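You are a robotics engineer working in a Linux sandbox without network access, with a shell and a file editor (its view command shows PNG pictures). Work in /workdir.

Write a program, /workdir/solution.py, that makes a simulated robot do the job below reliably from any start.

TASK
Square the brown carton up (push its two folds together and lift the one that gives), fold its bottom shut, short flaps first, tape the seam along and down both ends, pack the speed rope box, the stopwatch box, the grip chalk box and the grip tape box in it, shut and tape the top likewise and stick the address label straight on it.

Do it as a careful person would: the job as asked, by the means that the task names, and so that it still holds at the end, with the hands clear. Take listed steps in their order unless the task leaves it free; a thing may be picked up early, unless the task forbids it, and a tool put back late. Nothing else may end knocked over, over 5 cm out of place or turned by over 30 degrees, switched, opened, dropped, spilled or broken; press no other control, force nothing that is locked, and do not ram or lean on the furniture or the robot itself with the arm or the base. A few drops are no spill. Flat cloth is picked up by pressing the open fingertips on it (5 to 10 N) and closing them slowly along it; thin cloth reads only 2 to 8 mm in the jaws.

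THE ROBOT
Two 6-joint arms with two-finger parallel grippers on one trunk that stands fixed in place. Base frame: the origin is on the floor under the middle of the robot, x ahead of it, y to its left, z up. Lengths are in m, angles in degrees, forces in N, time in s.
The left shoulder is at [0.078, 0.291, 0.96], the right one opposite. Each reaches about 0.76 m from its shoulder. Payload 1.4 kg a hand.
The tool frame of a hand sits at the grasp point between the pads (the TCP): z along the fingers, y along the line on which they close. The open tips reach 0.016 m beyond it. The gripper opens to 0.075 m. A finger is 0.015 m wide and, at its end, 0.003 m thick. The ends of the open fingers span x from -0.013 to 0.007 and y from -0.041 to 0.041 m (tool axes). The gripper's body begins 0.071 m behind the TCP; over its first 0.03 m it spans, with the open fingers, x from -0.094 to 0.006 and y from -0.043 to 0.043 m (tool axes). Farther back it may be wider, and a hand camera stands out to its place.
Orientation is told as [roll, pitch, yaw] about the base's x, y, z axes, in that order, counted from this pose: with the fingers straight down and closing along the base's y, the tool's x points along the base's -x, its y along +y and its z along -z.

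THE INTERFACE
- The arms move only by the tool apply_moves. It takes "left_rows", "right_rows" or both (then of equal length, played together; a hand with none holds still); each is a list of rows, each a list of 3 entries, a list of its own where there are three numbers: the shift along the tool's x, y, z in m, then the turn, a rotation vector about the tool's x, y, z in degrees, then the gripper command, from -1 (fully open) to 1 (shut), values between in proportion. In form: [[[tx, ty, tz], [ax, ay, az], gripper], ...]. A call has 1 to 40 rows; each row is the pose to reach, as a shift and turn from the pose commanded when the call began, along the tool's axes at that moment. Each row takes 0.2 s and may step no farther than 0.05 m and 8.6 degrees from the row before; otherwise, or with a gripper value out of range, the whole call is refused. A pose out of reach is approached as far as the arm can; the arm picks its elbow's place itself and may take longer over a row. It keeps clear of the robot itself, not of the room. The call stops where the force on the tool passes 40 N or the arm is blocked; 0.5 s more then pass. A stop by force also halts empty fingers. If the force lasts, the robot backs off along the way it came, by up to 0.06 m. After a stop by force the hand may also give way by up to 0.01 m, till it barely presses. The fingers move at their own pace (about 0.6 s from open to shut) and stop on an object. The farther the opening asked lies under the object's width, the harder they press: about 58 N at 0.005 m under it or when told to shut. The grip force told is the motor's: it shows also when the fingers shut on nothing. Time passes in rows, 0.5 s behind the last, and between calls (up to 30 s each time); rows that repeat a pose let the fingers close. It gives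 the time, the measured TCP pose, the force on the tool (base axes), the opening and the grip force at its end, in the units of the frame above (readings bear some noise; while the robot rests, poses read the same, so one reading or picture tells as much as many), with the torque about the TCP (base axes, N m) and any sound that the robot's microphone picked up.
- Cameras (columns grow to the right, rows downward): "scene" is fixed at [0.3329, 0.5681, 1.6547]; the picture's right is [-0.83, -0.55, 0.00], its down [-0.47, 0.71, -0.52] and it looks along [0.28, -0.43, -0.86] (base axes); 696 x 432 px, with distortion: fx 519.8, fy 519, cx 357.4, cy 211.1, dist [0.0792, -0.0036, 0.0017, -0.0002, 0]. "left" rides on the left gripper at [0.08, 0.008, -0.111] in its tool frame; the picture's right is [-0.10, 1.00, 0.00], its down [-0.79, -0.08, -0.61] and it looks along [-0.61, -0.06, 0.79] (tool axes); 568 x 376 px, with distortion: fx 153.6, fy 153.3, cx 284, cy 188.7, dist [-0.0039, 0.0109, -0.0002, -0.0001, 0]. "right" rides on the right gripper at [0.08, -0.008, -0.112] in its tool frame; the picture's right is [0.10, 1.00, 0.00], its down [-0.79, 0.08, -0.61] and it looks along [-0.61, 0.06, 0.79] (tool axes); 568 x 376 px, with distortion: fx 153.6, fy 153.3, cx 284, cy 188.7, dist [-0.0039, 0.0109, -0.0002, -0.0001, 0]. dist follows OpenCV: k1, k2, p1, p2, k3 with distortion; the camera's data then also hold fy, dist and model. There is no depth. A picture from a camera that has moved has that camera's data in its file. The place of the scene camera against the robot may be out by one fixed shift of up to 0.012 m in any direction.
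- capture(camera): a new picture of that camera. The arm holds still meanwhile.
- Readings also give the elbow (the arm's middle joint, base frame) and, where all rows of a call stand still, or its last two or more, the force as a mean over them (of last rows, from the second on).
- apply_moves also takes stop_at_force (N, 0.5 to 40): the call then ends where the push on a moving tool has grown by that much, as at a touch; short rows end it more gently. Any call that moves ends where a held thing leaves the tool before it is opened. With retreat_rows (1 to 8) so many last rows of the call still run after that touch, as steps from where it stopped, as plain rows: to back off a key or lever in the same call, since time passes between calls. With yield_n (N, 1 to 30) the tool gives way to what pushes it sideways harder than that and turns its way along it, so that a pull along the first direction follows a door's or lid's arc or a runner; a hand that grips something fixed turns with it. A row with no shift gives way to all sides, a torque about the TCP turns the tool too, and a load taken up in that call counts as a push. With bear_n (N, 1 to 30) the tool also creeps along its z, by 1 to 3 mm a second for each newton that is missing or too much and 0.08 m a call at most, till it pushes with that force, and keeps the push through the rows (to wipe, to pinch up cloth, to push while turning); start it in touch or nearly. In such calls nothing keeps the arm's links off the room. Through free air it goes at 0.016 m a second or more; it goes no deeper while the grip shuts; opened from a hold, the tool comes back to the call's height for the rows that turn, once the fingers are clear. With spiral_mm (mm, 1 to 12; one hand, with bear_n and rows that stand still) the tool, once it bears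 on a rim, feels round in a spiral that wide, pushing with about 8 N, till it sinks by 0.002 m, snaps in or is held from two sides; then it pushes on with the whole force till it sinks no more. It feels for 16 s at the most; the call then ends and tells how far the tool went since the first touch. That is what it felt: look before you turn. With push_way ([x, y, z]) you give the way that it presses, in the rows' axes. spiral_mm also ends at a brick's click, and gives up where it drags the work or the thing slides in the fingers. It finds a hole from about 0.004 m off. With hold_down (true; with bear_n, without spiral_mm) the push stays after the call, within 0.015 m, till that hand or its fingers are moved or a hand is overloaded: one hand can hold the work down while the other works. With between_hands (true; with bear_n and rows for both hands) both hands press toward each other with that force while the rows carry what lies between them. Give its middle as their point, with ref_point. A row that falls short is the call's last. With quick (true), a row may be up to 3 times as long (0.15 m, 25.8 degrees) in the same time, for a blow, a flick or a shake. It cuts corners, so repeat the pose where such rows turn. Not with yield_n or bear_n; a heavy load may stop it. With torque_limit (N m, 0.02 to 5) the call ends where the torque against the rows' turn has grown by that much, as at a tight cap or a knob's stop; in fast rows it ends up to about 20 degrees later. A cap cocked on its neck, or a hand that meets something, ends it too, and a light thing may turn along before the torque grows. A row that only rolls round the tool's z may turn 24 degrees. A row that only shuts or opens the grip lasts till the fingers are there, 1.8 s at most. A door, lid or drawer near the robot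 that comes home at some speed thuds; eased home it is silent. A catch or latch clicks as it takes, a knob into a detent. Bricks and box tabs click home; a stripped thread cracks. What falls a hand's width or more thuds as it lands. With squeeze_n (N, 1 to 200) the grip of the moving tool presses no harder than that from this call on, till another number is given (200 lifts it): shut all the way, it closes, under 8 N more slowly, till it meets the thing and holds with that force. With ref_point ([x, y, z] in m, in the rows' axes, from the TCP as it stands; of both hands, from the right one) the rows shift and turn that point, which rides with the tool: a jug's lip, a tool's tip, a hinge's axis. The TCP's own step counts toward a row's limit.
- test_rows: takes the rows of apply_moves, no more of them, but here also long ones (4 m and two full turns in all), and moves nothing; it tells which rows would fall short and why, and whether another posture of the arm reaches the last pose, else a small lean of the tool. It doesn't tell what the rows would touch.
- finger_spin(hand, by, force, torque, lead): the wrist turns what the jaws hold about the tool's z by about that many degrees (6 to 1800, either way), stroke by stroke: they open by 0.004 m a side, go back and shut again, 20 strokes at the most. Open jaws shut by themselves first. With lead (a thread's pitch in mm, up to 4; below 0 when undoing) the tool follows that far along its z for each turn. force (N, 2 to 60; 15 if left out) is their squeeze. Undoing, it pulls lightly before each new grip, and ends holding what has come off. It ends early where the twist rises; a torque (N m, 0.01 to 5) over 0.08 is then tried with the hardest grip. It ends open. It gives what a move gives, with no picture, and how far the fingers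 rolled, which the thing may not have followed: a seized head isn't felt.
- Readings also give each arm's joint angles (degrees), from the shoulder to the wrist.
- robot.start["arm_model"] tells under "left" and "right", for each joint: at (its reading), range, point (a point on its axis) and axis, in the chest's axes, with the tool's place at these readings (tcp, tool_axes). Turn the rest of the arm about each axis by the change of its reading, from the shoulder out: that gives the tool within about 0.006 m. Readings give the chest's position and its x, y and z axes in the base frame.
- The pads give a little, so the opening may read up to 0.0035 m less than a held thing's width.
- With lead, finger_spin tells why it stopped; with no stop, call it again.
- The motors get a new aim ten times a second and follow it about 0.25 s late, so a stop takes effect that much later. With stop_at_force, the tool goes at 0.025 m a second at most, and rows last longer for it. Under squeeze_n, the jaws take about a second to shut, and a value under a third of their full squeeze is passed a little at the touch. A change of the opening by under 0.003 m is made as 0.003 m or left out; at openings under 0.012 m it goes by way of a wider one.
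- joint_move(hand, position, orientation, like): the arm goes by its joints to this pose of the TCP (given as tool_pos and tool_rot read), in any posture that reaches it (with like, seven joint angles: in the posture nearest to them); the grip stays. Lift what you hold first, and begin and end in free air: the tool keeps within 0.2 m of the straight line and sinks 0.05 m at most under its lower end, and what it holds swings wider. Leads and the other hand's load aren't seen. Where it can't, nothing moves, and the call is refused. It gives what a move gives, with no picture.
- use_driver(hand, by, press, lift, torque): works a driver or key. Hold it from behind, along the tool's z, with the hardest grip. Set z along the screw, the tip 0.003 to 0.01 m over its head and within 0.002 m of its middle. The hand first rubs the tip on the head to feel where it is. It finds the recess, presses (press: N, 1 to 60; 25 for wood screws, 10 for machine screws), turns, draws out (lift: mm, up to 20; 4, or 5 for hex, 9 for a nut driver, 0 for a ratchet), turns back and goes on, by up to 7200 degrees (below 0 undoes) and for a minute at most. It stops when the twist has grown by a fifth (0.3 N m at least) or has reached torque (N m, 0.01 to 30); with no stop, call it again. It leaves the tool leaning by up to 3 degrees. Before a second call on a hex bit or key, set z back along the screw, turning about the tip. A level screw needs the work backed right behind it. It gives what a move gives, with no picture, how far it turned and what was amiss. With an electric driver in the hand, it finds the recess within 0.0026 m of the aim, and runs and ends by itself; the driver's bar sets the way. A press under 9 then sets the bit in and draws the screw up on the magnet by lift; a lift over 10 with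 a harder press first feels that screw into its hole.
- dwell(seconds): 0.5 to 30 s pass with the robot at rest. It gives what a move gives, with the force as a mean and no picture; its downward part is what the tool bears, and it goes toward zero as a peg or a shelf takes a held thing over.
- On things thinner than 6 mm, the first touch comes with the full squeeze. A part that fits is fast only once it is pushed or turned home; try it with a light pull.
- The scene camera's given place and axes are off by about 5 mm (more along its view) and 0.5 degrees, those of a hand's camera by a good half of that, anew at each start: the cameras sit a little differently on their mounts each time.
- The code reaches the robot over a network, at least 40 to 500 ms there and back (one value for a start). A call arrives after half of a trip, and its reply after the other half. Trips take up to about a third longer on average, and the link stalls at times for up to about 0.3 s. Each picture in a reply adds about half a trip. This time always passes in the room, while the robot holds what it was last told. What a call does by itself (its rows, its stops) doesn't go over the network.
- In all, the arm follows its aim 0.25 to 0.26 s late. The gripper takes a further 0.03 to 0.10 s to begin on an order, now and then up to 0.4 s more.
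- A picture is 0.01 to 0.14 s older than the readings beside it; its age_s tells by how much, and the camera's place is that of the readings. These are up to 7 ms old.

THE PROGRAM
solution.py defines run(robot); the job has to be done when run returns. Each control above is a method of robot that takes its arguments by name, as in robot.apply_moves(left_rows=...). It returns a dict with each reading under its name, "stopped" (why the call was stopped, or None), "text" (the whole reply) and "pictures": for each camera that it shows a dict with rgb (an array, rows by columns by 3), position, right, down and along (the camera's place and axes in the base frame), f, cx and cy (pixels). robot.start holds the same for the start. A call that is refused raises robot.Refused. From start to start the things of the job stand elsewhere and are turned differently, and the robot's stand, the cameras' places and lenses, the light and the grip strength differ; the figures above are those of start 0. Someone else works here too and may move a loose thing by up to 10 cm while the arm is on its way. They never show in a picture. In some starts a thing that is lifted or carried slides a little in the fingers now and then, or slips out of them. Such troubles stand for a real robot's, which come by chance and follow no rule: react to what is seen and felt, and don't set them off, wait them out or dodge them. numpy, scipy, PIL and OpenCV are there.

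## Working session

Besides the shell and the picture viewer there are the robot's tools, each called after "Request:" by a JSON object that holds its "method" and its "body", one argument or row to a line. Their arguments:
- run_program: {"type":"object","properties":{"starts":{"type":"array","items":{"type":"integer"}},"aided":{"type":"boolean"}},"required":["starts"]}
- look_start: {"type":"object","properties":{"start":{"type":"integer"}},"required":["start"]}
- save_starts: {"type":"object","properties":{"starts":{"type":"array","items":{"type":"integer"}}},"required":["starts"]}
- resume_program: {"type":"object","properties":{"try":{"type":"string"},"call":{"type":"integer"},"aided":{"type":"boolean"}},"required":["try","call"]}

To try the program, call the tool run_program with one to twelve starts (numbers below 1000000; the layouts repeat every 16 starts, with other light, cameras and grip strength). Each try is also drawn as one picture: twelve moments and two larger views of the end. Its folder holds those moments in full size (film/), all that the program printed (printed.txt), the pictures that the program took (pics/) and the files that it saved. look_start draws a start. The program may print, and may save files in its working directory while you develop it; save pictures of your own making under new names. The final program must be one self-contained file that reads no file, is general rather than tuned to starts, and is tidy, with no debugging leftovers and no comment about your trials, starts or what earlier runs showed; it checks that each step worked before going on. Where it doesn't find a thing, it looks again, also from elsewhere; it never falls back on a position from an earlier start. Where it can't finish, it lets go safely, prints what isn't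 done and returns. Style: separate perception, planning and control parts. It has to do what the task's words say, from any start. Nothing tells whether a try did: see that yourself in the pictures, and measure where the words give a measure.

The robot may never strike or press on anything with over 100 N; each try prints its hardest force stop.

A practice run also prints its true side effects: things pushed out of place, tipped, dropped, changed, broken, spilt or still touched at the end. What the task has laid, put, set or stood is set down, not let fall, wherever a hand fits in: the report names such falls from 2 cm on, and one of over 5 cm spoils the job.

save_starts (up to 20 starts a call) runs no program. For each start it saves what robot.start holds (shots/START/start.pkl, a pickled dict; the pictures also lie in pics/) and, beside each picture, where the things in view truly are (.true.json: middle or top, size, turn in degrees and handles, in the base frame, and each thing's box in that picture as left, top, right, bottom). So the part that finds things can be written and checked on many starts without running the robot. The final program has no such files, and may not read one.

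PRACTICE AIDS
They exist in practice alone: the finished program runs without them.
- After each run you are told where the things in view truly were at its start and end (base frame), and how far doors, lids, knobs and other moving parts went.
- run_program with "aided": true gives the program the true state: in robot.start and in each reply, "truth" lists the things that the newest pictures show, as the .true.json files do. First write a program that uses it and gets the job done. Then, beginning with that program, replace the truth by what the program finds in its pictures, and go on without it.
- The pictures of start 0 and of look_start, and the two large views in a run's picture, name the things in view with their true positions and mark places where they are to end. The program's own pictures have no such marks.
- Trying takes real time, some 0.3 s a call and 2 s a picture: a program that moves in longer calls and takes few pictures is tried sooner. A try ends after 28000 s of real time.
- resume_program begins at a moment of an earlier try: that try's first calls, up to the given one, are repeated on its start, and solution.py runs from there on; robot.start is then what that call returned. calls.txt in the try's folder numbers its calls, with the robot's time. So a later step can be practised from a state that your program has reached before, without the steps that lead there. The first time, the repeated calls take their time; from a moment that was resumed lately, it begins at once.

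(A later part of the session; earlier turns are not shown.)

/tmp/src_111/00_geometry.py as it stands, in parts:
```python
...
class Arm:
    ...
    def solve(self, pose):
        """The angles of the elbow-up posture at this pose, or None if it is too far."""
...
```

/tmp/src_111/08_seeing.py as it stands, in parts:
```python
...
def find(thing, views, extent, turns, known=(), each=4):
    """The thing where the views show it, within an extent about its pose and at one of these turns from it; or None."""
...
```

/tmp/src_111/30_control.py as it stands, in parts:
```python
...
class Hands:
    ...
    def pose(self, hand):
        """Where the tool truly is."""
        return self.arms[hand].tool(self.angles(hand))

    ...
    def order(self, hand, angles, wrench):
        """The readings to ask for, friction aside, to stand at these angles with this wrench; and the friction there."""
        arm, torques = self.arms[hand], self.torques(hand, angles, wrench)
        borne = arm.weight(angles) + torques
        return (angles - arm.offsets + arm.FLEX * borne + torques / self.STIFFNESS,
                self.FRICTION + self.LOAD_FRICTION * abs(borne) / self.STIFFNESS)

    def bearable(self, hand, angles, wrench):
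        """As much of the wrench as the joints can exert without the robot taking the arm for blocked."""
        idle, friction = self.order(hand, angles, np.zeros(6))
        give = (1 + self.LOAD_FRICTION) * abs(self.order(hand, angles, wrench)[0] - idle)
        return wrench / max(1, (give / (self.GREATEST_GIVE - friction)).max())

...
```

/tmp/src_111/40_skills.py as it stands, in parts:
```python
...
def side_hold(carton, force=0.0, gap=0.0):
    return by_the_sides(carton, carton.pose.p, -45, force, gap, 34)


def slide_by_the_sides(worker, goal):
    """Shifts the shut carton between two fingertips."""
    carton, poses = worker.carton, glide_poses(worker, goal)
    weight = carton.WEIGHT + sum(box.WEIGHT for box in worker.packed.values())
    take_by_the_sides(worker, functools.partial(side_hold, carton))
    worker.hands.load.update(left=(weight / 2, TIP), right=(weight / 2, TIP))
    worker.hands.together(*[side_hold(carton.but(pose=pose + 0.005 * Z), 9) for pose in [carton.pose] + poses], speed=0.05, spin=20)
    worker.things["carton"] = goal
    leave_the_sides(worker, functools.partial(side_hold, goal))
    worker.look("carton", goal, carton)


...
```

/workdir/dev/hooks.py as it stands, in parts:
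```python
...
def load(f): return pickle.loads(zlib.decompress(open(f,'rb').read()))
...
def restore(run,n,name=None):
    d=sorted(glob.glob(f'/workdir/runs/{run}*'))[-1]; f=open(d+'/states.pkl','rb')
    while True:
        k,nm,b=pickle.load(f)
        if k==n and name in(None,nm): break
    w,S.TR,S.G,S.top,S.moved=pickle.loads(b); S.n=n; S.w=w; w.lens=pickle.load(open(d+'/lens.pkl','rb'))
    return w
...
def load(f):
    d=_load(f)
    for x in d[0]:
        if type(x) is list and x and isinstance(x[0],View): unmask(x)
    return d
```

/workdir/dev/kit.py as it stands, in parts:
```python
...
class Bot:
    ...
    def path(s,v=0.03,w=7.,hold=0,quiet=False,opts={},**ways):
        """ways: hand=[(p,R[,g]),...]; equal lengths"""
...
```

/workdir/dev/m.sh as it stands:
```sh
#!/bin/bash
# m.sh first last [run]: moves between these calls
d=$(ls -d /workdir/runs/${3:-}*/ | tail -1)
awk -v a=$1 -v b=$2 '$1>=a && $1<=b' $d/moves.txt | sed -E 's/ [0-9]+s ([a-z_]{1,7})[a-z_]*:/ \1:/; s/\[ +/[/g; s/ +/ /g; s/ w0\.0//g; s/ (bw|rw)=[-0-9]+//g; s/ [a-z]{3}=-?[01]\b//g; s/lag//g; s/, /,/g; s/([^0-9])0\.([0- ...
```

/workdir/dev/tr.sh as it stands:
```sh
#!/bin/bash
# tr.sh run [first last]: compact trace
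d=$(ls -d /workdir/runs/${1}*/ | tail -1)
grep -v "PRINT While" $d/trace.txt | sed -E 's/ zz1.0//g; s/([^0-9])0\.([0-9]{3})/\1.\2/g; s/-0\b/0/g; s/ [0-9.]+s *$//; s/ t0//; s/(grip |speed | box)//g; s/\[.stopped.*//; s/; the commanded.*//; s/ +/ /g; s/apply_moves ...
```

```bash
cd /workdir/dev; export OMP_NUM_THREADS=1 OPENBLAS_NUM_THREADS=1; cat > t.py <<'E'
from hooks import *
np.set_printoptions(precision=1,suppress=True,linewidth=150)
def states(run):
    d=sorted(glob.glob(f'/workdir/runs/{run}*'))[-1]; f=open(d+'/states.pkl','rb'); out=[]
    while True:
        try: k,nm,b=pickle.load(f)
        except EOFError: return out
        out.append((k,nm,b))
for run in sorted(glob.glob('/workdir/runs/111*'))+sorted(glob.glob('/workdir/runs/106*')):
    run=os.path.basename(run)
    st=states(run)
    for i,(k,nm,b) in enumerate(st):
        if nm!='slide_by_the_sides': continue
        w=pickle.loads(b)[0]; H=w.hands; c=w.carton
        nxt=st[i+1][1] if i+1<len(st) else ''
        out=[]
        for h,way in side_hold(c,9).items():
            a=H.arms[h].solve(way.pose); 
            if a is None: out.append('none'); continue
            wr=np.r_[way.push,np.cross(way.pose.R@way.at,way.push)]
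            idle,fr=H.order(h,a,np.zeros(6)); o,fr2=H.order(h,a,H.bearable(h,a,wr))
            out.append(f"{h[0]} q{a.round()} give{o-idle}")
        print(run,k,f"{c.pose.p[0]:.2f} {c.pose.p[1]:.2f} {c.heading:.0f}",nxt[:7],out[1], out[0][out[0].find('give'):])
E
python t.py
```

```text
111_start35 348 0.48 -0.07 -25 tumble_ r q[ 20.  11. 144. -27.  91.  30.] give[ 1.9 -0.5 -1.8 -7.3 -6.9  2. ] give[ 3.6  0.   0.1  0.5 -8.8  2. ]
111_start35 725 0.53 -0.02 -21 recover r q[ 23.  37. 127. -38.  89.  29.] give[ 2.3 -0.9 -1.9 -7.1 -6.9  2. ] give[ 3.7  0.1  0.2  1.1 -8.8  2. ]
111_start35 786 0.57 0.00 -27 recover r q[ 26.  41. 118. -32.  97.  35.] give[ 2.1 -1.  -2.1 -8.2 -6.3  2. ] give[ 4.   0.3  0.6  3.1 -8.8  2. ]
111_start35 798 0.57 0.00 -27 recover r q[ 26.  42. 117. -32.  97.  35.] give[ 2.2 -1.  -2.1 -8.2 -6.4  2. ] give[ 4.   0.3  0.5  3.  -8.8  2. ]
111_start37 307 0.44 -0.07 -28 tumble_ r q[ 27.   3. 152. -28.  98.  36.] give[ 1.5 -0.6 -2.1 -8.4 -6.2  2. ] give[ 3.4  0.   0.2  0.8 -8.8  2. ]
111_start37 707 0.50 -0.05 -58 recover r q[ 41.  32. 132. -21. 131.  70.] give[ 0.2 -1.1 -2.5 -9.8 -1.5  1.8] e
111_start37 721 0.55 -0.01 -76 recover r q[ 48.  49.  92.  25. 142. 102.] give[ -1.1  -1.1  -2.1 -10.    3.2   2. ] e
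111_start37 732 0.55 -0.01 -76 recover r q[ 48.  49.  92.  25. 142. 102.] give[ -1.1  -1.   -2.1 -10.    3.2   2. ] e
111_start37 739 0.55 -0.01 -76 recover r q[ 47.  49.  92.  25. 142. 102.] give[ -1.1  -1.1  -2.1 -10.    3.2   2. ] e
111_start37 750 0.55 -0.01 -76 recover r q[ 48.  49.  92.  26. 142. 102.] give[ -1.1  -1.   -2.1 -10.    3.3   2. ] e
111_start37 768 0.55 -0.01 -76 recover r q[ 48.  49.  92.  25. 142. 102.] give[ -1.1  -1.   -2.1 -10.    3.2   2. ] e
111_start37 775 0.55 -0.01 -76 recover r q[ 47.  49.  92.  25. 142. 102.] give[ -1.1  -1.1  -2.1 -10.    3.2   2. ] e
111_start37 786 0.55 -0.01 -76 recover r q[ 48.  49.  92.  25. 142. 102.] give[ -1.1  -1.   -2.1 -10.    3.2   2. ] e
111_start37 793 0.55 -0.01 -76 recover r q[ 48.  49.  92.  25. 142. 102.] give[ -1.1  -1.1  -2.1 -10.    3.2   2. ] e
111_start37 804 0.55 -0.01 -76 recover r q[ 48.  49.  92.  25. 142. 102.] give[ -1.1  -1.1  -2.1 -10.    3.2   2. ] e
111_start38 289 0.44 -0.06 -29 tumble_ r q[ 27.   3. 153. -28. 100.  37.] give[ 1.5 -0.6 -2.1 -8.6 -6.1  2. ] give[ 3.4  0.1  0.2  1.1 -8.8  2. ]
111_start38 665 0.48 -0.10 -40 take_la r q[ 24.  26. 152. -50. 106.  42.] give[ 1.3 -1.2 -2.6 -9.4 -5.5  2. ] give[ 3.9  0.3  0.6  3.  -8.8  2. ]
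111_start40 373 0.42 -0.07 -29 tumble_ r q[ 28.  -0. 155. -28. 101.  38.] give[ 1.4 -0.7 -2.2 -8.7 -6.1  2. ] give[ 3.3  0.   0.2  0.9 -8.8  2. ]
111_start40 801 0.50 -0.01 -29 take_la r q[ 30.  33. 135. -41. 102.  39.] give[ 1.7 -1.1 -2.4 -8.9 -5.9  2. ] give[ 3.6  0.3  0.6  2.9 -8.8  2. ]
111_start41 348 0.43 -0.07 -27 tumble_ r q[ 26.   3. 152. -29.  98.  35.] give[ 1.5 -0.6 -2.1 -8.3 -6.3  2. ] give[ 3.4  0.   0.1  0.6 -8.8  2. ]
111_start41 732 0.48 -0.07 -37 take_la r q[ 28.  28. 147. -47. 107.  43.] give[ 1.3 -1.2 -2.6 -9.5 -5.5  2. ] give[ 3.8  0.3  0.6  3.  -8.8  2. ]
111_start42 343 0.48 -0.07 -26 tumble_ r q[ 21.  11. 143. -27.  92.  31.] give[ 1.9 -0.6 -1.9 -7.5 -6.7  2. ] give[ 3.6  0.   0.1  0.6 -8.8  2. ]
111_start44 362 0.49 -0.10 -16 lay_gun r q[  8.  14. 137. -24.  74.  18.] give[ 2.4 -0.3 -1.  -4.3 -7.9  2. ] give[ 3.6 -0.1 -0.4 -1.9 -8.5  2. ]
111_start44 424 0.49 -0.11 -26 tumble_ r q[ 13.  10. 143. -27.  86.  27.] give[ 2.  -0.5 -1.6 -6.5 -7.2  2. ] give[ 3.9  0.   0.   0.3 -8.8  2. ]
111_start44 841 0.48 -0.10 -36 take_la r q[ 21.  26. 151. -50. 100.  37.] give[ 1.5 -1.1 -2.4 -8.6 -6.1  2. ] give[ 3.9  0.2  0.4  2.2 -8.9  2. ]
111_start45 406 0.48 -0.07 -26 tumble_ r q[ 22.  10. 144. -28.  94.  32.] give[ 1.8 -0.6 -1.9 -7.7 -6.6  2. ] give[ 3.6  0.   0.1  0.8 -8.8  2. ]
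111_start45 799 0.48 -0.03 -30 recover r q[ 31.  30. 142. -44. 104.  40.] give[ 1.5 -1.1 -2.5 -9.1 -5.8  2. ] give[ 3.6  0.3  0.6  2.6 -8.8  2. ]
111_start45 811 0.48 -0.03 -31 recover r q[ 31.  30. 142. -44. 104.  40.] give[ 1.5 -1.1 -2.5 -9.1 -5.7  2. ] give[ 3.6  0.3  0.6  2.6 -8.8  2. ]
111_start45 823 0.48 -0.03 -31 recover r q[ 31.  30. 142. -45. 104.  40.] give[ 1.5 -1.1 -2.5 -9.1 -5.8  2. ] give[ 3.6  0.3  0.5  2.6 -8.8  2. ]
111_start45 835 0.48 -0.03 -31 recover r q[ 31.  30. 142. -44. 105.  41.] give[ 1.5 -1.1 -2.5 -9.2 -5.7  2. ] give[ 3.6  0.3  0.6  2.6 -8.8  2. ]
111_start45 847 0.48 -0.03 -31 recover r q[ 31.  30. 142. -45. 104.  40.] give[ 1.5 -1.1 -2.5 -9.1 -5.7  2. ] give[ 3.6  0.3  0.6  2.6 -8.8  2. ]
111_start46 302 0.48 -0.07 -28 tumble_ r q[ 22.  10. 144. -27.  95.  33.] give[ 1.8 -0.6 -1.9 -7.8 -6.6  2. ] give[ 3.7  0.1  0.2  1.2 -8.8  2. ]
111_start46 752 0.52 -0.04 -32 recover r q[ 27.  33. 135. -41. 102.  38.] give[ 1.7 -1.1 -2.4 -8.8 -6.   2. ] give[ 3.9  0.3  0.6  3.  -8.8  2. ]
111_start46 764 0.52 -0.03 -32 take_la r q[ 27.  34. 134. -41. 102.  38.] give[ 1.7 -1.1 -2.4 -8.8 -6.   2. ] give[ 3.9  0.3  0.6  3.1 -8.8  2. ]
106_start20 318 0.49 -0.07 -29 tumble_ r q[ 21.  12. 141. -27.  95.  33.] give[ 1.8 -0.6 -2.  -7.9 -6.5  2. ] give[ 3.8  0.1  0.3  1.4 -8.9  2. ]
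106_start20 700 0.51 -0.07 -36 take_la r q[ 25.  31. 141. -44. 104.  40.] give[ 1.5 -1.1 -2.5 -9.  -5.8  2. ] give[ 3.9  0.3  0.6  3.  -8.8  2. ]
106_start24 339 0.42 -0.06 -28 tumble_ r q[ 28.   0. 154. -28. 100.  37.] give[ 1.4 -0.6 -2.1 -8.6 -6.1  2. ] give[ 3.3  0.   0.2  0.8 -8.8  2. ]
106_start25 326 0.44 -0.07 -31 tumble_ r q[ 28.   3. 153. -28. 102.  39.] give[ 1.4 -0.7 -2.2 -8.9 -5.9  2. ] give[ 3.5  0.1  0.3  1.3 -8.8  2. ]
106_start25 669 0.57 0.02 -66 recover r q[ 46.  49.  94.  11. 138.  86.] give[ -0.6  -1.1  -2.1 -10.    0.7   1.9] e
106_start25 678 0.57 0.02 -66 recover r q[ 46.  49.  94.  11. 138.  86.] give[ -0.6  -1.1  -2.1 -10.    0.8   1.9] e
106_start25 687 0.57 0.02 -66 recover r q[ 46.  49.  95.  10. 138.  86.] give[ -0.6  -1.1  -2.1 -10.    0.7   1.9] e
106_start25 696 0.57 0.02 -66 recover r q[ 46.  49.  94.  11. 138.  86.] give[ -0.6  -1.1  -2.1 -10.    0.8   1.9] e
106_start25 704 0.57 0.02 -66 recover r q[ 46.  49.  95.  10. 138.  86.] give[ -0.6  -1.1  -2.1 -10.    0.7   1.9] e
106_start25 723 0.57 0.02 -66 recover r q[ 46.  49.  95.  11. 138.  86.] give[ -0.6  -1.1  -2.1 -10.    0.8   1.9] e
106_start25 732 0.56 0.02 -66 recover r q[ 46.  49.  95.  11. 138.  86.] give[ -0.6  -1.1  -2.1 -10.    0.8   1.9] e
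106_start25 740 0.57 0.02 -66 recover r q[ 46.  49.  95.  10. 138.  86.] give[ -0.6  -1.1  -2.1 -10.    0.7   1.9] e
106_start25 750 0.56 0.02 -66 recover r q[ 46.  49.  95.  11. 138.  86.] give[ -0.6  -1.1  -2.1 -10.    0.8   1.9] e
106_start25 759 0.57 0.02 -66 recover r q[ 46.  49.  95.  11. 138.  86.] give[ -0.6  -1.1  -2.1 -10.    0.7   1.9] e
106_start27 331 0.48 -0.07 -29 tumble_ r q[ 23.   9. 144. -27.  97.  35.] give[ 1.7 -0.6 -2.  -8.2 -6.3  2. ] give[ 3.7  0.1  0.3  1.5 -8.9  2. ]
106_start27 725 0.49 -0.08 -40 recover r q[ 28.  28. 147. -45. 109.  45.] give[ 1.2 -1.2 -2.6 -9.6 -5.1  2. ] give[ 3.9  0.4  0.7  3.6 -8.7  2. ]
106_start27 737 0.49 -0.08 -41 take_la r q[ 29.  28. 147. -45. 110.  45.] give[ 1.2 -1.2 -2.6 -9.6 -5.   2. ] give[ 3.9  0.4  0.7  3.7 -8.7  2. ]
106_start28 390 0.50 -0.10 -11 lay_gun r q[  6.  18. 132. -20.  69.  13.] give[ 2.7 -0.2 -0.7 -3.1 -8.2  2. ] give[ 3.5 -0.2 -0.6 -2.9 -8.2  2. ]
106_start28 447 0.49 -0.11 -33 tumble_ r q[ 16.   7. 147. -27.  94.  33.] give[ 1.7 -0.6 -1.9 -7.8 -6.6  2. ] give[ 3.9  0.1  0.3  1.5 -8.9  2. ]
106_start28 939 0.48 -0.11 -46 slide_b r q[ 27.  25. 152. -47. 113.  47.] give[ 1.  -1.1 -2.6 -9.6 -4.6  2. ] give[ 4.   0.5  0.7  4.1 -8.6  2. ]
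106_start28 948 0.44 -0.17 -29 slide_b r q[  2.  22. 162. -58.  80.  22.] give[ 1.8 -0.7 -1.5 -5.4 -7.6  2. ] give[ 3.8 -0.1 -0.2 -1.  -8.6  2. ]
106_start28 957 0.50 -0.15 -49 recover r q[ 21.  25. 152. -48. 111.  45.] give[ 1.1 -1.2 -2.7 -9.6 -5.   2. ] e
106_start28 967 0.48 -0.16 -48 recover r q[ 18.  23. 157. -52. 107.  43.] give[ 1.2 -1.1 -2.7 -9.5 -5.5  2. ] e
106_start28 976 0.49 -0.16 -48 recover r q[ 18.  24. 155. -51. 107.  43.] give[ 1.2 -1.1 -2.6 -9.5 -5.5  2. ] e
106_start28 995 0.48 -0.16 -46 recover r q[ 17.  23. 157. -52. 106.  42.] give[ 1.2 -1.1 -2.6 -9.3 -5.6  2. ] give[ 4.2  0.4  0.5  3.4 -8.8  2. ]
106_start28 1004 0.48 -0.16 -45 slide_b r q[ 17.  24. 156. -52. 105.  41.] give[ 1.3 -1.1 -2.6 -9.2 -5.7  2. ] give[ 4.2  0.4  0.5  3.2 -8.8  2. ]
106_start28 1013 0.46 -0.16 -20 slide_b r q[ -2.  26. 151. -47.  69.  13.] give[ 2.2 -0.4 -0.9 -3.2 -8.2  2. ] give[ 3.6 -0.3 -0.6 -2.6 -8.3  2. ]
106_start28 1022 0.47 -0.16 -14 slide_b r q[ -4.  27. 145. -41.  63.   8.] give[ 2.4 -0.2 -0.5 -1.8 -8.5  2. ] give[ 3.4 -0.5 -0.9 -3.8 -8.   2. ]
106_start28 1031 0.50 -0.13 -36 lay_gun r q[ 14.  27. 149. -50.  95.  33.] give[ 1.7 -1.  -2.2 -7.9 -6.5  2. ] give[ 4.1  0.2  0.3  1.8 -8.9  2. ]
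106_start28 1063 0.37 -0.02 -63 recover r q[ 68.  26. 134.  16. 144. 114.] give[-0.7 -0.9 -2.2 -9.1  4.9  2. ] give[ 2.9  0.8  1.5  7.9 -6.4  2. ]
106_start28 1079 0.45 -0.09 -16 lay_gun r q[ 13.  26. 150. -50.  78.  21.] give[ 2.1 -0.6 -1.4 -5.1 -7.7  2. ] give[ 3.3 -0.2 -0.5 -2.  -8.4  2. ]
106_start29 344 0.48 -0.07 -26 tumble_ r q[ 21.  10. 144. -27.  92.  31.] give[ 1.8 -0.6 -1.9 -7.5 -6.7  2. ] give[ 3.6  0.   0.1  0.6 -8.8  2. ]
106_start30 314 0.47 -0.07 -27 tumble_ r q[ 21.   8. 145. -27.  94.  32.] give[ 1.8 -0.6 -1.9 -7.6 -6.7  2. ] give[ 3.7  0.1  0.2  0.9 -8.8  2. ]
106_start31 304 0.47 -0.07 -30 tumble_ r q[ 25.   9. 145. -27.  99.  36.] give[ 1.6 -0.6 -2.1 -8.5 -6.2  2. ] give[ 3.7  0.1  0.3  1.6 -8.9  2. ]
106_start31 811 0.49 -0.06 -33 take_la r q[ 26.  30. 144. -46. 102.  39.] give[ 1.5 -1.1 -2.5 -8.9 -5.9  2. ] give[ 3.8  0.2  0.5  2.4 -8.9  2. ]
```

```bash
cd /workdir/runs; for d in 111_* 106_start2[07] 106_start31; do grep -A2 -E "take_by_the_sides:10[0-9].* l lag.* r lag" $d/moves.txt | grep -B1 -A0 "slide_by" | sed -E 's/ [0-9]+s / /; s/ w0\.[0-9]//g; s/ [a-z]{2,3}=-?[0-9]+//g; s/\[ +/[/g; s/ +/ /g; s/_the_sides//; s/lag//g' | grep -v '^--' | tail -3 | sed "s/^/${d#*start} /" | cut -c1-140; done
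```

```text
35 730 slide_by:122 l [-3 -5 1] F[-5 -8 0] r [-7 7 -5] F[6 9 -2] |
35 802 take_by:103 l [3 2 7] F[-4 -7 1] r [4 -2 1] F[7 9 -2] | [0.531, -0.072, 0.772] y153 t90
35 803 slide_by:122 l [-6 -5 3] F[-6 -7 1] r [-7 5 -4] F[3 8 0] | [0.501, -0.137, 0.772] y151 t90
37 311 take_by:103 l [0 0 2] F[-4 -8 0] r [0 1 -1] F[6 9 -2] | [0.393, -0.129, 0.846] y-27 t90
37 312 slide_by:122 l [1 3 1] F[-2 -7 2] r [1 2 1] F[1 10 -1] | [0.442, -0.145, 0.849] y0 t89
38 294 slide_by:122 l [1 2 4] F[-3 -5 4] r [0 2 0] F[2 11 -3] | [0.445, -0.147, 0.85] y0 t89
38 669 take_by:103 l [6 -1 8] F[-6 -6 2] r [2 -2 0] F[8 7 -2] | [0.42, -0.161, 0.772] y140 t90
38 670 slide_by:122 l [1 2 2] F[-2 -6 3] r [-4 2 -3] F[2 11 -3] | [0.462, -0.12, 0.781] y-179 t88
40 378 slide_by:122 l [-2 4 1] F[-3 -5 4] r [2 2 1] F[2 11 -2] | [0.425, -0.159, 0.851] y-3 t89
40 805 take_by:103 l [4 4 7] F[-5 -6 2] r [3 0 0] F[8 9 -3] | [0.471, -0.092, 0.772] y150 t90
40 806 slide_by:122 l [-4 -4 2] F[0 -10 0] r [1 -5 -6] F[0 8 1] | [0.47, -0.021, 0.785] y177 t91
41 353 slide_by:122 l [0 2 4] F[-3 -6 3] r [0 2 1] F[1 10 -1] | [0.422, -0.151, 0.847] y-1 t89
41 736 take_by:103 l [4 2 8] F[-6 -5 2] r [1 0 0] F[6 7 -1] | [0.435, -0.135, 0.772] y142 t90
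41 737 slide_by:122 l [-4 2 1] F[-4 -5 5] r [-4 4 -3] F[2 11 -3] | [0.472, -0.137, 0.781] y179 t89
42 347 take_by:103 l [2 1 3] F[-4 -7 1] r [1 -3 -2] F[5 8 -1] | [0.437, -0.144, 0.846] y-27 t90
42 348 slide_by:122 l [-1 1 3] F[-1 -7 1] r [1 1 0] F[1 10 -1] | [0.441, -0.155, 0.849] y-2 t89
44 429 slide_by:122 l [2 1 5] F[-3 -6 4] r [2 -2 1] F[-1 8 1] | [0.449, -0.121, 0.85] y1 t89
44 845 take_by:103 l [5 0 8] F[-5 -7 1] r [2 -1 0] F[7 8 -2] | [0.441, -0.155, 0.772] y146 t90
44 846 slide_by:122 l [2 4 1] F[-4 -5 5] r [-4 3 -2] F[1 11 -2] | [0.478, -0.17, 0.781] y-178 t88
45 410 take_by:103 l [2 3 2] F[-4 -7 1] r [1 0 -2] F[7 9 -3] | [0.448, -0.123, 0.846] y-25 t90
45 411 slide_by:122 l [2 5 0] F[-3 -5 4] r [1 4 1] F[2 11 -2] | [0.458, -0.138, 0.849] y2 t88
46 307 slide_by:122 l [2 3 4] F[-2 -6 3] r [1 3 0] F[2 11 -2] | [0.461, -0.145, 0.851] y1 t89
46 768 take_by:103 l [6 1 8] F[-5 -7 1] r [3 0 1] F[8 9 -3] | [0.479, -0.097, 0.772] y149 t90
46 769 slide_by:122 l [0 4 0] F[-2 -7 2] r [-2 4 -3] F[3 12 -4] | [0.511, -0.11, 0.782] y-179 t89
```

```bash
cd /workdir/dev; ./tr.sh 111_start35 590 790; ./m.sh 648 695 111_start35
```

```text
 ~596 carton 2v (.414,-.171,.772) y1 sh90 up[0 -64 -2 -60] sup0.59 ERR 0,1,0 y0.0 sh0 up[0 -1 -1 3]
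 ~596 judge_inside 
 rope (-.014,.049,-.025) y0 ERR 2,-2,0 y0.6 (-.017,.051,-.025) y0
 chalk (.069,-.030,-.025) y-90 ERR 3,-8,0 y2.9 (.066,-.023,-.025) y-92
 tape (-.067,-.036,-.026) y-87 ERR 3,-8,0 y0.0 (-.069,-.027,-.026) y-87
 stopwatch (.002,-.033,-.029) y-89 ERR 2,-1,0 y0.5 (.001,-.032,-.029) y-88
596 1668s fold_top
 596 1668s tow (.502,-.065,.772) y-36 sh90 up[0 -64 -2 -60] 2
 ~610 carton 2v (.492,-.067,.772) y-37 sh91 up[-1 -64 2 -61] sup0.54 ERR -2,-1,0 y0.1 sh0 up[-1 -1 1 2]
 610 1717s press_top_short_flaps
 ~628 carton 2v (.491,-.068,.772) y-38 sh90 up[66 -62 70 -59] sup0.55 ERR 0,-1,0 y0.1 sh0 up[-1 1 -1 4]
 628 1761s crease_spread_flap
 628 1761s turn_long_flap 1 60
 ~648 carton 2v (.474,-.074,.772) y-42 sh90 up[87 33 76 -61] sup0.44 ERR -1,-2,0 y0.3 sh0 up[3 0 -10 2]
 648 1831s crease_last_flap
 ~678 carton 2v (.493,-.045,.772) y-41 sh89 up[87 29 75 20] sup0.42 ERR 2,3,0 y1.0 sh-2 up[4 0 -10 13]
678 1896s tape_seam
 678 1896s lay_gun_ready
 679 1904s hold_flaps_shut
 679 1904s bring_flaps_together
 ~692 carton 3v (.527,-.020,.772) y-20 sh91 up[90 91 90 91] sup0.35 ERR 0,0,0 y0.6 sh1 up[7 61 -13 83]
 692 1945s take_gun
 ~695 tape gun 1v (.460,-.418,.749) y59 sup0.75 ERR 1,-3,0 y0.2
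 701 1972s run_gun_along
 ~705 cargo tape gun moved [ 1. 0. -1.] [0. 1. 0.] sup0.51 ERR(tool) [4. 2. 3.] tilt 91 mine 90
 708 FAILED in run_gun_along: the tape did not stick
 708 1996s recover
 ~717 carton 3v (.530,-.016,.772) y-21 sh91 up[88 30 83 6] sup0.51 ERR -1,2,0 y0.4 sh0 up[5 0 -2 0]
 717 2014s put_gun (.460,-.418,.749) y59
 ~725 tape gun 1v (.459,-.419,.749) y60 sup0.79 ERR 2,-2,0 y0.7
 725 2044s slide_by_the_sides (.532,-.065,.772) y-31 sh91 up[88 30 83 6]
 !! 730 apply_moves stopped in row 10 (right hand): the arm was blocked
 732 FAILED in slide_by_the_sides: stopped in row 10 (right hand): the arm was blocked
 732 2070s recover
 ~740 carton 2v (.538,-.067,.772) y-27 sh90 up[85 29 74 5] sup0.56 ERR -2,0,0 y0.3 sh0 up[2 0 -11 -1]
 740 2087s lay_gun_ready
 741 2094s hold_flaps_shut
 741 2094s bring_flaps_together
 ~753 carton 3v NOT FOUND 0.6s true (.559,-.025,.772) y-8 sh91 up[83 29 95 7]
 ~758 carton 3v (.561,-.027,.772) y-10 sh92 up[90 90 90 91] sup0.36 ERR 2,-2,0 y-1.2 sh1 up[7 61 -5 83]
 758 2139s take_gun
 ~761 tape gun 1v (.458,-.420,.749) y59 sup0.76 ERR 1,-3,0 y0.4
 768 2168s run_gun_along
 768 FAILED in run_gun_along: the right hand cannot reach [.661, -.039, 1.054]
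 768 2168s recover
 ~778 carton 3v (.568,.001,.772) y-27 sh91 up[87 31 86 5] sup0.50 ERR -2,1,0 y0.3 sh1 up[3 -2 0 nan]
 778 2188s put_gun (.458,-.420,.749) y59
 ~786 tape gun 1v (.460,-.418,.749) y60 sup0.80 ERR 2,-2,0 y0.5
 786 2211s slide_by_the_sides (.532,-.065,.772) y-31 sh91 up[87 31 86 5]
 !! 790 apply_moves stopped in row 11 (right hand): the arm was blocked (hand on something outside)
649 crease_:500 l [3 1 4] F[-1 2 2] | [.419,-.133,.772] y138 t90 btf=33 ftf=-63 ltf=84 lw=89 rtf=86
650 crease_:500 r [2 0 0] F[0 0 0] | [.419,-.133,.772] y138 t90 btf=33 ftf=-63 ltf=84 lw=89 rtf=86
651 crease_:501 l [-1 -1 3] F[-1 0 0] r [4 3 3] F[1 1 -1] | [.424,-.131,.772] y139 t90 btf=41 ftf=-57 ltf=86 rtf=87
652 swing:360 r [-5 -5 -9] F[1 1 0] | [.424,-.131,.772] y140 t90 btf=42 ftf=-41 ltf=86 rtf=87
653 swing:360 r [-1 0 -1] F[0 1 2] | [.424,-.131,.772] y140 t90 btf=42 ftf=-32 ltf=86 lw=89 rtf=87
654 swing:360 r [1 0 0] F[1 1 1] | [.424,-.131,.772] y140 t90 btf=42 ftf=-21 ltf=86 lw=89 rtf=87
655 swing:360 r [1 0 1] F[1 1 0] | [.424,-.131,.772] y140 t90 btf=42 ftf=-11 ltf=86 lw=89 rtf=87
656 crease_:503 l [-5 0 -1] F[-1 1 -8] | [.424,-.131,.772] y140 t90 btf=90 ftf=-11 ltf=90 rtf=90
657 swing:360 l [17 10 0] F[0 0 -9] r [3 -1 1] F[2 2 0] | [.424,-.131,.772] y140 t90 btf=90 ftf=2 ltf=90 rtf=90
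658 swing:360 l [18 11 0] F[0 0 -9] r [4 0 3] F[2 2 -1] | [.424,-.131,.772] y140 t90 btf=90 ftf=14 ltf=90 rtf=90
659 swing:360 l [30 5 16] F[0 1 -7] r [0 0 3] F[1 1 0] | [.427,-.118,.772] y138 t90 btf=90 ftf=19 ltf=90 rtf=103
660 swing:360 l [28 4 16] F[1 1 -8] r [3 1 4] F[1 1 -1] | [.427,-.118,.772] y138 t90 btf=90 ftf=34 ltf=90 rtf=103
661 swing:360 l [26 4 16] F[1 2 -8] r [3 2 -2] F[2 2 -4] | [.429,-.118,.772] y139 t90 btf=90 ftf=42 ltf=90 rtf=103
662 swing:360 l [24 1 16] F[1 1 -9] r [1 1 -10] F[2 2 -6] | [.433,-.115,.772] y139 t90 btf=90 ftf=42 ltf=90 rtf=103
663 swing:360 l [24 1 16] F[1 1 -8] r [2 2 -12] F[3 3 -9] | [.433,-.115,.772] y139 t90 btf=90 ftf=42 ltf=90 rtf=103
664 swing:360 l [25 2 16] F[1 1 -8] r [2 2 -13] F[3 3 -11] | [.433,-.115,.772] y139 t90 btf=90 ftf=42 ltf=90 rtf=103
665 swing:360 l [26 3 16] F[1 1 -7] r [2 2 -13] F[4 4 -13] | [.433,-.115,.772] y139 t90 btf=90 ftf=42 ltf=90 rtf=103
666 swing:360 l [26 3 16] F[1 1 -7] r [2 2 -13] F[4 4 -13] | [.433,-.115,.772] y139 t90 btf=90 ftf=42 ltf=90 rtf=103
667 swing:360 l [26 3 16] F[1 1 -7] r [2 2 -14] F[4 4 -13] | [.433,-.115,.772] y139 t90 btf=90 ftf=42 ltf=90 rtf=103
668 swing:360 l [26 3 16] F[1 1 -7] r [2 2 -13] F[4 4 -13] | [.433,-.115,.772] y139 t90 btf=90 ftf=42 ltf=90 rtf=103
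669 swing:360 l [26 3 16] F[1 1 -7] r [2 2 -12] F[3 4 -13] | [.433,-.115,.772] y139 t90 btf=90 ftf=42 ltf=90 rtf=103
670 swing:360 l [25 2 17] F[1 1 -8] r [2 2 -13] F[4 4 -13] | [.433,-.115,.772] y140 t90 btf=90 ftf=42 ltf=90 rtf=103
671 swing:360 l [25 2 17] F[1 1 -8] r [2 2 -13] F[4 4 -13] | [.433,-.115,.772] y140 t90 btf=90 ftf=42 ltf=90 rtf=103
672 swing:360 l [25 2 17] F[1 1 -8] r [2 2 -13] F[4 4 -13] | [.433,-.115,.772] y140 t90 btf=90 ftf=42 ltf=90 rtf=103
673 swing:360 l [25 2 17] F[1 1 -8] r [2 2 -13] F[4 4 -13] | [.433,-.115,.772] y140 t90 btf=90 ftf=42 ltf=90 rtf=103
674 crease_:506 l [23 1 16] F[2 1 -8] r [2 3 -21] F[5 5 -17] | [.433,-.115,.772] y139 t90 btf=90 ftf=42 ltf=90 rtf=103
675 crease_:507 l [7 4 -1] F[1 1 0] r [1 1 2] F[0 0 0] | [.435,-.108,.772] y138 t90 btf=32 ftf=7 ltf=84 lw=89 rtf=86
676 crease_:508 l [3 -1 5] F[0 0 1] r [2 1 1] F[0 0 0] | [.435,-.108,.772] y138 t90 btf=28 ftf=7 ltf=83 lw=89 rtf=85
679 act:684 r [0 0 -1] F[0 0 -1] | [.435,-.108,.772] y138 t90 btf=28 ftf=7 ltf=83 lw=89 rtf=85
680 bring_f:620 l [3 0 0] F[0 0 0] | [.435,-.108,.772] y138 t90 btf=28 ftf=7 ltf=83 lw=89 rtf=85
681 bring_f:620 r [0 0 2] F[-1 0 1] | [.435,-.108,.772] y138 t90 btf=28 ftf=7 ltf=83 lw=89 rtf=85
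682 bring_f:621 r [29 22 33] F[0 1 -4] | [.493,-.095,.772] y154 t90 ftf=15 ltf=83 lw=89 rtf=85
683 bring_f:623 l [1 6 2] F[0 1 1] w75.0 | [.493,-.095,.772] y154 t90 btf=28 ftf=16 ltf=83 rtf=85
684 bring_f:624 l [-3 9 -9] F[0 1 -1] w74.9 | [.493,-.095,.772] y153 t90 btf=28 ftf=16 ltf=83 rtf=85
685 bring_f:625 l [8 -5 8] F[1 -1 -7] w46.5 | [.496,-.096,.772] y160 t90 btf=29 ftf=16 ltf=83 rtf=100
686 bring_f:626 l [8 -6 8] F[3 -2 -16] w46.5 r [12 16 12] F[2 3 0] | [.496,-.095,.772] y160 t90 btf=29 ftf=8 ltf=83 rtf=102
687 bring_f:627 r [1 6 4] F[1 1 -1] | [.497,-.095,.772] y160 t90 btf=30 ftf=7 ltf=84 rtf=103
689 hold_fl:644 r [1 2 1] F[0 0 0] | [.497,-.095,.772] y160 t90 btf=30 ftf=7 ltf=84 rtf=103
691 hold_fl:644 r [0 -4 2] F[0 -1 1] | [.497,-.095,.772] y160 t90 btf=30 ftf=7 ltf=84 rtf=103
693 take_gu:583 r [5 1 3] F[1 1 -1] w59.8 | [.497,-.095,.772] y160 t90 btf=30 ftf=7 rtf=103
694 take_gu:583 r [5 1 3] F[1 1 -1] w59.8 | [.497,-.095,.772] y160 t90 btf=30 ftf=7 rtf=103
```

```bash
cd /workdir/dev; for s in 37 38 40 41 44 45 46; do a=$(./tr.sh 111_start$s | grep crease_last_flap | head -1 | awk '{print $1}'); echo "== $s $a"; ./m.sh $((a+7)) $((a+22)) 111_start$s | awk 'NR<4||NR%3==0' | grep -v "bring_f\|act:" | sed -E 's/ t90//; s/,.772//' | head -6; done
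```

```text
== 37 625
632 swing:360 r [0 0 1] F[1 1 1] | [.417,-.137] y138 btf=37 ftf=-12 ltf=85 lw=90 rtf=86
633 crease_:503 l [-7 -1 -3] F[-1 0 -9] | [.416,-.136] y138 btf=90 ftf=-12 ltf=90 rtf=90
634 swing:360 l [27 7 11] F[0 1 -8] r [2 -1 1] F[2 1 1] | [.421,-.127] y138 btf=90 ftf=-5 ltf=90 rtf=99
637 swing:360 l [28 4 16] F[1 1 -8] r [7 3 7] F[1 1 0] | [.421,-.123] y137 btf=90 ftf=31 ltf=90 rtf=104
640 swing:360 l [24 1 16] F[2 0 -10] r [5 4 -11] F[4 4 -9] | [.427,-.12] y139 btf=90 ftf=42 ltf=90 rtf=104
643 swing:360 l [27 3 16] F[2 1 -9] r [5 3 -12] F[4 4 -14] | [.427,-.12] y139 btf=90 ftf=42 ltf=90 rtf=104
== 38 575
582 swing:360 r [1 1 2] F[1 1 1] | [.42,-.16] y139 btf=35 ftf=-14 ltf=85 rtf=86
583 swing:360 r [0 0 3] F[1 1 1] | [.42,-.16] y139 btf=36 ftf=-8 ltf=85 lw=90 rtf=86
584 crease_:503 l [-5 0 -3] F[-1 1 -8] w.8 | [.42,-.16] y139 btf=90 ftf=-8 ltf=90 rtf=90
587 swing:360 l [13 9 -2] F[0 0 -10] w.8 r [1 0 3] F[1 1 0] | [.42,-.16] y139 btf=90 ftf=34 ltf=90 rtf=90
590 swing:360 l [-3 2 -3] F[0 0 -10] r [2 0 -1] F[1 0 -3] | [.42,-.16] y139 btf=90 ftf=76 ltf=90 lw=90 rtf=90
593 crease_:507 l [3 -1 4] F[0 0 1] r [2 2 4] F[0 0 0] | [.42,-.16] y139 btf=41 ftf=33 ltf=86 lw=90 rtf=86
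== 40 716
723 swing:360 r [0 0 1] F[1 1 1] | [.472,-.088] y145 btf=33 ftf=-15 ltf=85 lw=90 rtf=85
724 swing:360 r [1 0 2] F[1 1 1] | [.472,-.088] y145 btf=33 ftf=-10 ltf=85 lw=90 rtf=85
725 crease_:503 l [-3 -1 0] F[-1 1 -8] | [.471,-.09] y149 btf=90 ftf=-9 ltf=90 rtf=90
728 swing:360 l [16 11 0] F[1 0 -10] r [4 1 6] F[1 2 0] | [.471,-.09] y149 btf=90 ftf=32 ltf=90 rtf=90
731 swing:360 l [2 3 -1] F[0 0 -9] r [6 1 -1] F[2 1 -3] | [.471,-.09] y149 btf=90 ftf=71 ltf=90 lw=90 rtf=90
734 crease_:507 l [3 0 2] F[0 0 1] r [2 2 3] F[0 1 0] | [.471,-.09] y149 btf=38 ftf=34 ltf=85 lw=90 rtf=86
== 41 643
650 swing:360 r [2 1 2] F[1 1 0] | [.435,-.135] y143 btf=40 ftf=-16 ltf=86 lw=90 rtf=86
651 swing:360 r [1 0 2] F[1 1 1] | [.435,-.135] y143 btf=41 ftf=-10 ltf=86 lw=90 rtf=86
652 crease_:503 l [-4 0 -1] F[-1 1 -8] | [.435,-.135] y143 btf=90 ftf=-10 ltf=90 rtf=90
655 swing:360 l [14 9 0] F[1 0 -11] r [-3 -1 2] F[0 1 0] | [.435,-.135] y143 btf=90 ftf=36 ltf=90 lw=90 rtf=90
658 swing:360 l [-2 3 -2] F[0 1 -9] r [-1 0 -3] F[1 1 -4] | [.436,-.135] y143 btf=90 ftf=75 ltf=90 lw=90 rtf=90
661 crease_:507 l [1 0 4] F[0 0 0] r [2 0 3] F[0 0 2] | [.436,-.135] y143 btf=42 ftf=34 ltf=86 lw=90 rtf=86
== 44 733
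740 swing:360 r [1 0 2] F[1 1 1] | [.442,-.153] y144 btf=33 ftf=-16 ltf=84 lw=89 rtf=86
741 swing:360 r [1 0 2] F[1 1 2] | [.442,-.153] y144 btf=34 ftf=-10 ltf=84 lw=89 rtf=87
742 crease_:503 l [-4 1 -1] F[-1 1 -8] | [.441,-.154] y146 btf=90 ftf=-8 ltf=90 rtf=90
745 swing:360 l [15 11 0] F[1 1 -10] r [-2 -2 0] F[0 0 0] | [.441,-.154] y146 btf=90 ftf=39 ltf=90 lw=89 rtf=90
748 swing:360 l [-3 3 -1] F[0 1 -9] r [-1 -2 -4] F[0 0 -3] | [.441,-.154] y146 btf=90 ftf=73 ltf=90 lw=89 rtf=90
751 crease_:507 l [3 -2 7] F[0 0 1] r [2 0 4] F[0 -1 1] | [.441,-.154] y146 btf=39 ftf=31 ltf=86 lw=89 rtf=87
== 45 711
718 swing:360 r [1 1 2] F[1 2 0] | [.453,-.079] y148 btf=34 ftf=-17 ltf=84 lw=89 rtf=87
719 swing:360 r [1 1 2] F[1 2 0] | [.453,-.079] y148 btf=34 ftf=-10 ltf=84 lw=89 rtf=87
720 crease_:503 l [-5 0 -3] F[-1 1 -9] | [.452,-.081] y151 btf=90 ftf=-8 ltf=90 rtf=90
723 swing:360 l [17 13 -2] F[0 1 -9] r [6 2 6] F[2 2 0] | [.452,-.081] y151 btf=90 ftf=31 ltf=90 rtf=90
726 swing:360 l [3 4 -2] F[0 0 -10] r [8 2 1] F[2 1 -4] | [.452,-.081] y151 btf=90 ftf=69 ltf=90 lw=89 rtf=90
729 crease_:507 l [2 -2 4] F[0 0 1] r [4 0 3] F[0 0 1] | [.452,-.081] y151 btf=39 ftf=32 ltf=87 lw=89 rtf=87
== 46 651
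658 swing:360 r [1 -1 2] F[1 1 2] | [.455,-.132] y147 btf=34 ftf=-17 ltf=84 rtf=86
659 swing:360 r [1 -1 3] F[1 1 2] | [.455,-.132] y147 btf=35 ftf=-9 ltf=85 rtf=86
660 crease_:503 l [-4 -1 -2] F[0 0 -10] | [.455,-.132] y147 btf=90 ftf=-9 ltf=90 rtf=90
663 swing:360 l [26 3 18] F[0 1 -7] r [3 3 7] F[1 1 0] | [.47,-.111] y150 btf=90 ltf=90 rtf=107
666 crease_:506 l [21 0 18] F[1 2 -7] r [23 18 30] F[0 1 -3] | [.478,-.107] y152 btf=90 ftf=15 ltf=90 rtf=108
669 look_at:345 l [4 -1 5] F[0 0 1] | [.479,-.096] y149 btf=32 ftf=-8 ltf=84 rtf=86
```

```bash
cd /workdir/dev; ./tr.sh 111_start42 0 42 | head -12; ./tr.sh 111_start42 280 560 | cut -c1-130 | head -90
```

```text
0 0s survey
 carton (.429,-.136,.729) y-92 zz0.0 sh3 up[0 0 0 0] ERR 1,-1,0 y0.0 t1 sh0 up[0 0 0 0]
 mat (.493,-.112,.721) y1 
 tape gun (.586,-.493,.749) y6 ERR -1,1,0 y1.3
 label feeder (.789,-.317,.756) y-26 ERR 0,-1,0 y0.0
 rope (.392,.161,.738) y-178 ERR 0,-1,0 y0.2
 chalk (.572,.150,.738) y-177 ERR 0,0,0 y0.1
 tape (.692,-.052,.737) y68 ERR 0,0,0 y0.4
 stopwatch (.614,.292,.734) y176 ERR 0,0,0 y0.5
 placard (.773,-.020,.720) y12 no truth
38 52s square_up
 38 52s make_room (.429,-.136,.729) y-91 zz0.0 sh3 up[0 0 0 0]
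 ~280 tape gun 1v (.584,-.495,.749) y6 sup0.34 ERR -3,-1,0 y0.9
 284 672s put_gun (.460,-.433,.749) y58
 ~292 tape gun 1v (.461,-.431,.749) y59 sup0.52 ERR 0,-3,0 y0.5
 293 692s hold_flaps_shut
 293 692s press_flaps_together
 ~301 carton 3v (.480,-.068,.846) y-26 sh90 up[90 91 90 91] sup0.62 ERR 1,-2,0 y0.0 sh0 up[0 1 0 1]
 301 709s take_gun
 ~304 tape gun 1v (.460,-.430,.749) y59 sup0.75 ERR -1,-2,0 y0.4
 310 732s run_gun_along
 ~314 cargo tape gun moved [2. 0. 2.] [ 0. -2. 0.] sup0.37 ERR(tool) [4. 0. 3.] tilt 94 mine 93
 !! 316 ['heard: rip']
 !! 317 ['heard: rip']
 !! 318 ['heard: rip, rip, rip']
 !! 321 ['heard: rip, rip, rip']
 !! 322 ['heard: rip']
 !! 323 ['heard: rip']
 !! 326 ['heard: snap']
 329 801s put_gun (.460,-.430,.749) y59
 ~338 tape gun 1v (.462,-.427,.749) y59 sup0.72 ERR 1,-1,0 y0.2
 ~343 carton 2v (.479,-.069,.846) y-26 sh90 up[90 90 90 91] sup0.51 ERR -1,-3,0 y0.1 sh0 up[0 0 0 0]
 ~343 judge_tape True
343 837s turn_over
 343 837s slide_by_the_sides (.450,-.070,.846) y0 sh90 up[90 90 90 90]
 ~352 carton 2v (.452,-.070,.846) y0 sh90 up[90 90 90 90] sup0.61 ERR 1,-1,0 y0.1 sh0 up[0 0 0 0]
 352 859s tumble_once
 ~361 carton 2v (.461,-.067,.826) y-81 zz0.0 sh90 up[90 90 90 90] sup0.56 ERR -1,1,0 y0.1 sh1 up[nan 0 0 0]
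 361 881s tumble_once
 ~370 carton 2v (.445,-.070,.772) y179 zz-1.0 sh90 up[90 90 90 90] sup0.57 ERR 0,-2,0 y1.0 sh0 up[nan 0 0 0]
 370 906s spread_long_flaps
 ~387 carton 2v (.445,-.068,.772) y-2 sh90 up[-2 -69 1 -70] sup0.70 ERR -1,-1,0 y0.1 sh0 up[-2 -2 0 0]
387 939s pack
 387 939s tow (.420,-.212,.772) y0 sh90 up[-2 -69 1 -70]
 ~400 carton 2v (.414,-.212,.772) y1 sh90 up[-2 -67 -1 -69] sup0.58 ERR -1,-1,0 y0.6 sh0 up[-2 -1 0 1]
 400 979s take_box rope
 400 979s hand_over rope
 400 979s shift_box rope 8
 400 979s ferry rope (.393,.023,.740) y0
 ~402 rope 1v (.379,.274,.740) y-180 sup0.74 ERR 0,3,2 y0.2
 ~413 rope 1v (.394,.024,.740) y180 sup0.71 ERR -1,0,0 y0.7
 ~416 rope 1v (.395,.023,.740) y-1 sup0.70 ERR 1,-1,0 y0.3
 420 1026s put_in
 ~424 carton 2v (.414,-.210,.772) y0 sh90 up[-1 -67 0 -67] sup0.56 ERR -2,0,0 y0.2 sh0 up[-1 0 0 3]
 ~424 cargo rope moved [0. 0. -4.] [ 0. 0. 0.] sup0.36 ERR(tool) [0. -2. 1.] tilt 0 mine 1
 ~439 carton 2v (.415,-.211,.772) y0 sh90 up[-1 -67 -3 -68] sup0.54 ERR 0,0,0 y0.1 sh0 up[-1 -1 -3 2]
 ~439 judge_inside 
 rope (-.013,.008,-.025) y1 ERR 2,-2,0 y0.4 (-.015,.010,-.025) y1
 439 1073s shove_rope
 ~454 carton 2v (.416,-.210,.772) y0 sh90 up[-1 -67 -4 -68] sup0.45 ERR 0,1,0 y0.1 sh0 up[-1 -1 -3 2]
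 ~454 judge_inside 
 rope (-.013,.048,-.025) y2 ERR 1,-2,0 y1.5 (-.014,.051,-.025) y0
 454 1120s take_box chalk
 454 1120s hand_over chalk
 454 1120s shift_box chalk 8
 454 1120s ferry chalk (.393,.025,.740) y0
 ~457 chalk 1v (.571,.152,.738) y-177 sup0.67 ERR -1,2,0 y0.1
 ~468 chalk 1v (.397,.026,.740) y-180 sup0.59 ERR 1,0,0 y0.4
 ~471 chalk 1v (.397,.026,.740) y0 sup0.65 ERR 1,0,0 y0.3
 476 1172s put_in
 ~480 carton 2v (.415,-.212,.772) y0 sh90 up[-1 -67 -2 -67] sup0.50 ERR -1,-1,0 y0.1 sh0 up[-1 -1 -2 3]
 ~480 cargo chalk moved [-4. 0. -4.] [ 0. 0. 0.] sup0.59 ERR(tool) [-2. 2. 2.] tilt 1 mine 0
 ~496 carton 2v (.416,-.211,.772) y0 sh90 up[-1 -67 -3 -67] sup0.52 ERR 0,0,0 y0.2 sh0 up[-1 -1 -3 2]
 ~496 judge_inside 
 rope (-.013,.049,-.025) y0 ERR 0,-2,0 y0.1 (-.014,.051,-.025) y0
 chalk (.034,-.024,-.025) y-89 ERR 1,-1,0 y0.2 (.033,-.022,-.025) y-89
 496 1216s take_box tape
 496 1216s hand_over tape
 496 1216s shift_box tape 8
 496 1216s ferry tape (.393,.024,.739) y0
 ~498 tape 1v (.508,.325,.739) y0 sup0.57 ERR -1,0,2 y0.5
 !! 501 ['heard: crack']
 ~509 tape 1v (.395,.024,.739) y0 sup0.57 ERR 2,0,0 y0.1
 ~512 tape 1v (.396,.023,.739) y-1 sup0.55 ERR 2,-1,0 y0.6
 515 FAILED in take_box: the fingers did not get hold of the tape
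 515 1264s recover
 ~525 carton 2v (.416,-.213,.772) y0 sh90 up[-1 -67 -1 -69] sup0.63 ERR -1,-2,0 y0.5 sh0 up[-1 -1 0 1]
 ~529 tape 2v (.394,.025,.739) y-2 sup0.60 ERR 0,-1,0 y0.2
 529 1293s take_box tape
 529 1293s hand_over tape
 529 1293s shift_box tape 8
 ~532 tape 1v (.395,.027,.739) y-2 sup0.52 ERR 1,1,0 y0.1
 535 FAILED in take_box: the fingers did not get hold of the tape
 535 1310s recover
 ~545 carton 2v (.416,-.214,.772) y0 sh90 up[-2 -67 -1 -69] sup0.62 ERR -1,-3,0 y0.5 sh-1 up[-2 0 0 1]
 ~549 tape 2v (.395,.027,.739) y-3 sup0.58 ERR 0,-1,0 y0.2
 549 1340s take_box tape
 549 1340s hand_over tape
 549 1340s shift_box tape 8
 ~552 tape 1v (.396,.029,.739) y-3 sup0.49 ERR 2,1,0 y0.3
 555 FAILED in take_box: the fingers did not get hold of the tape
 555 1356s recover
```

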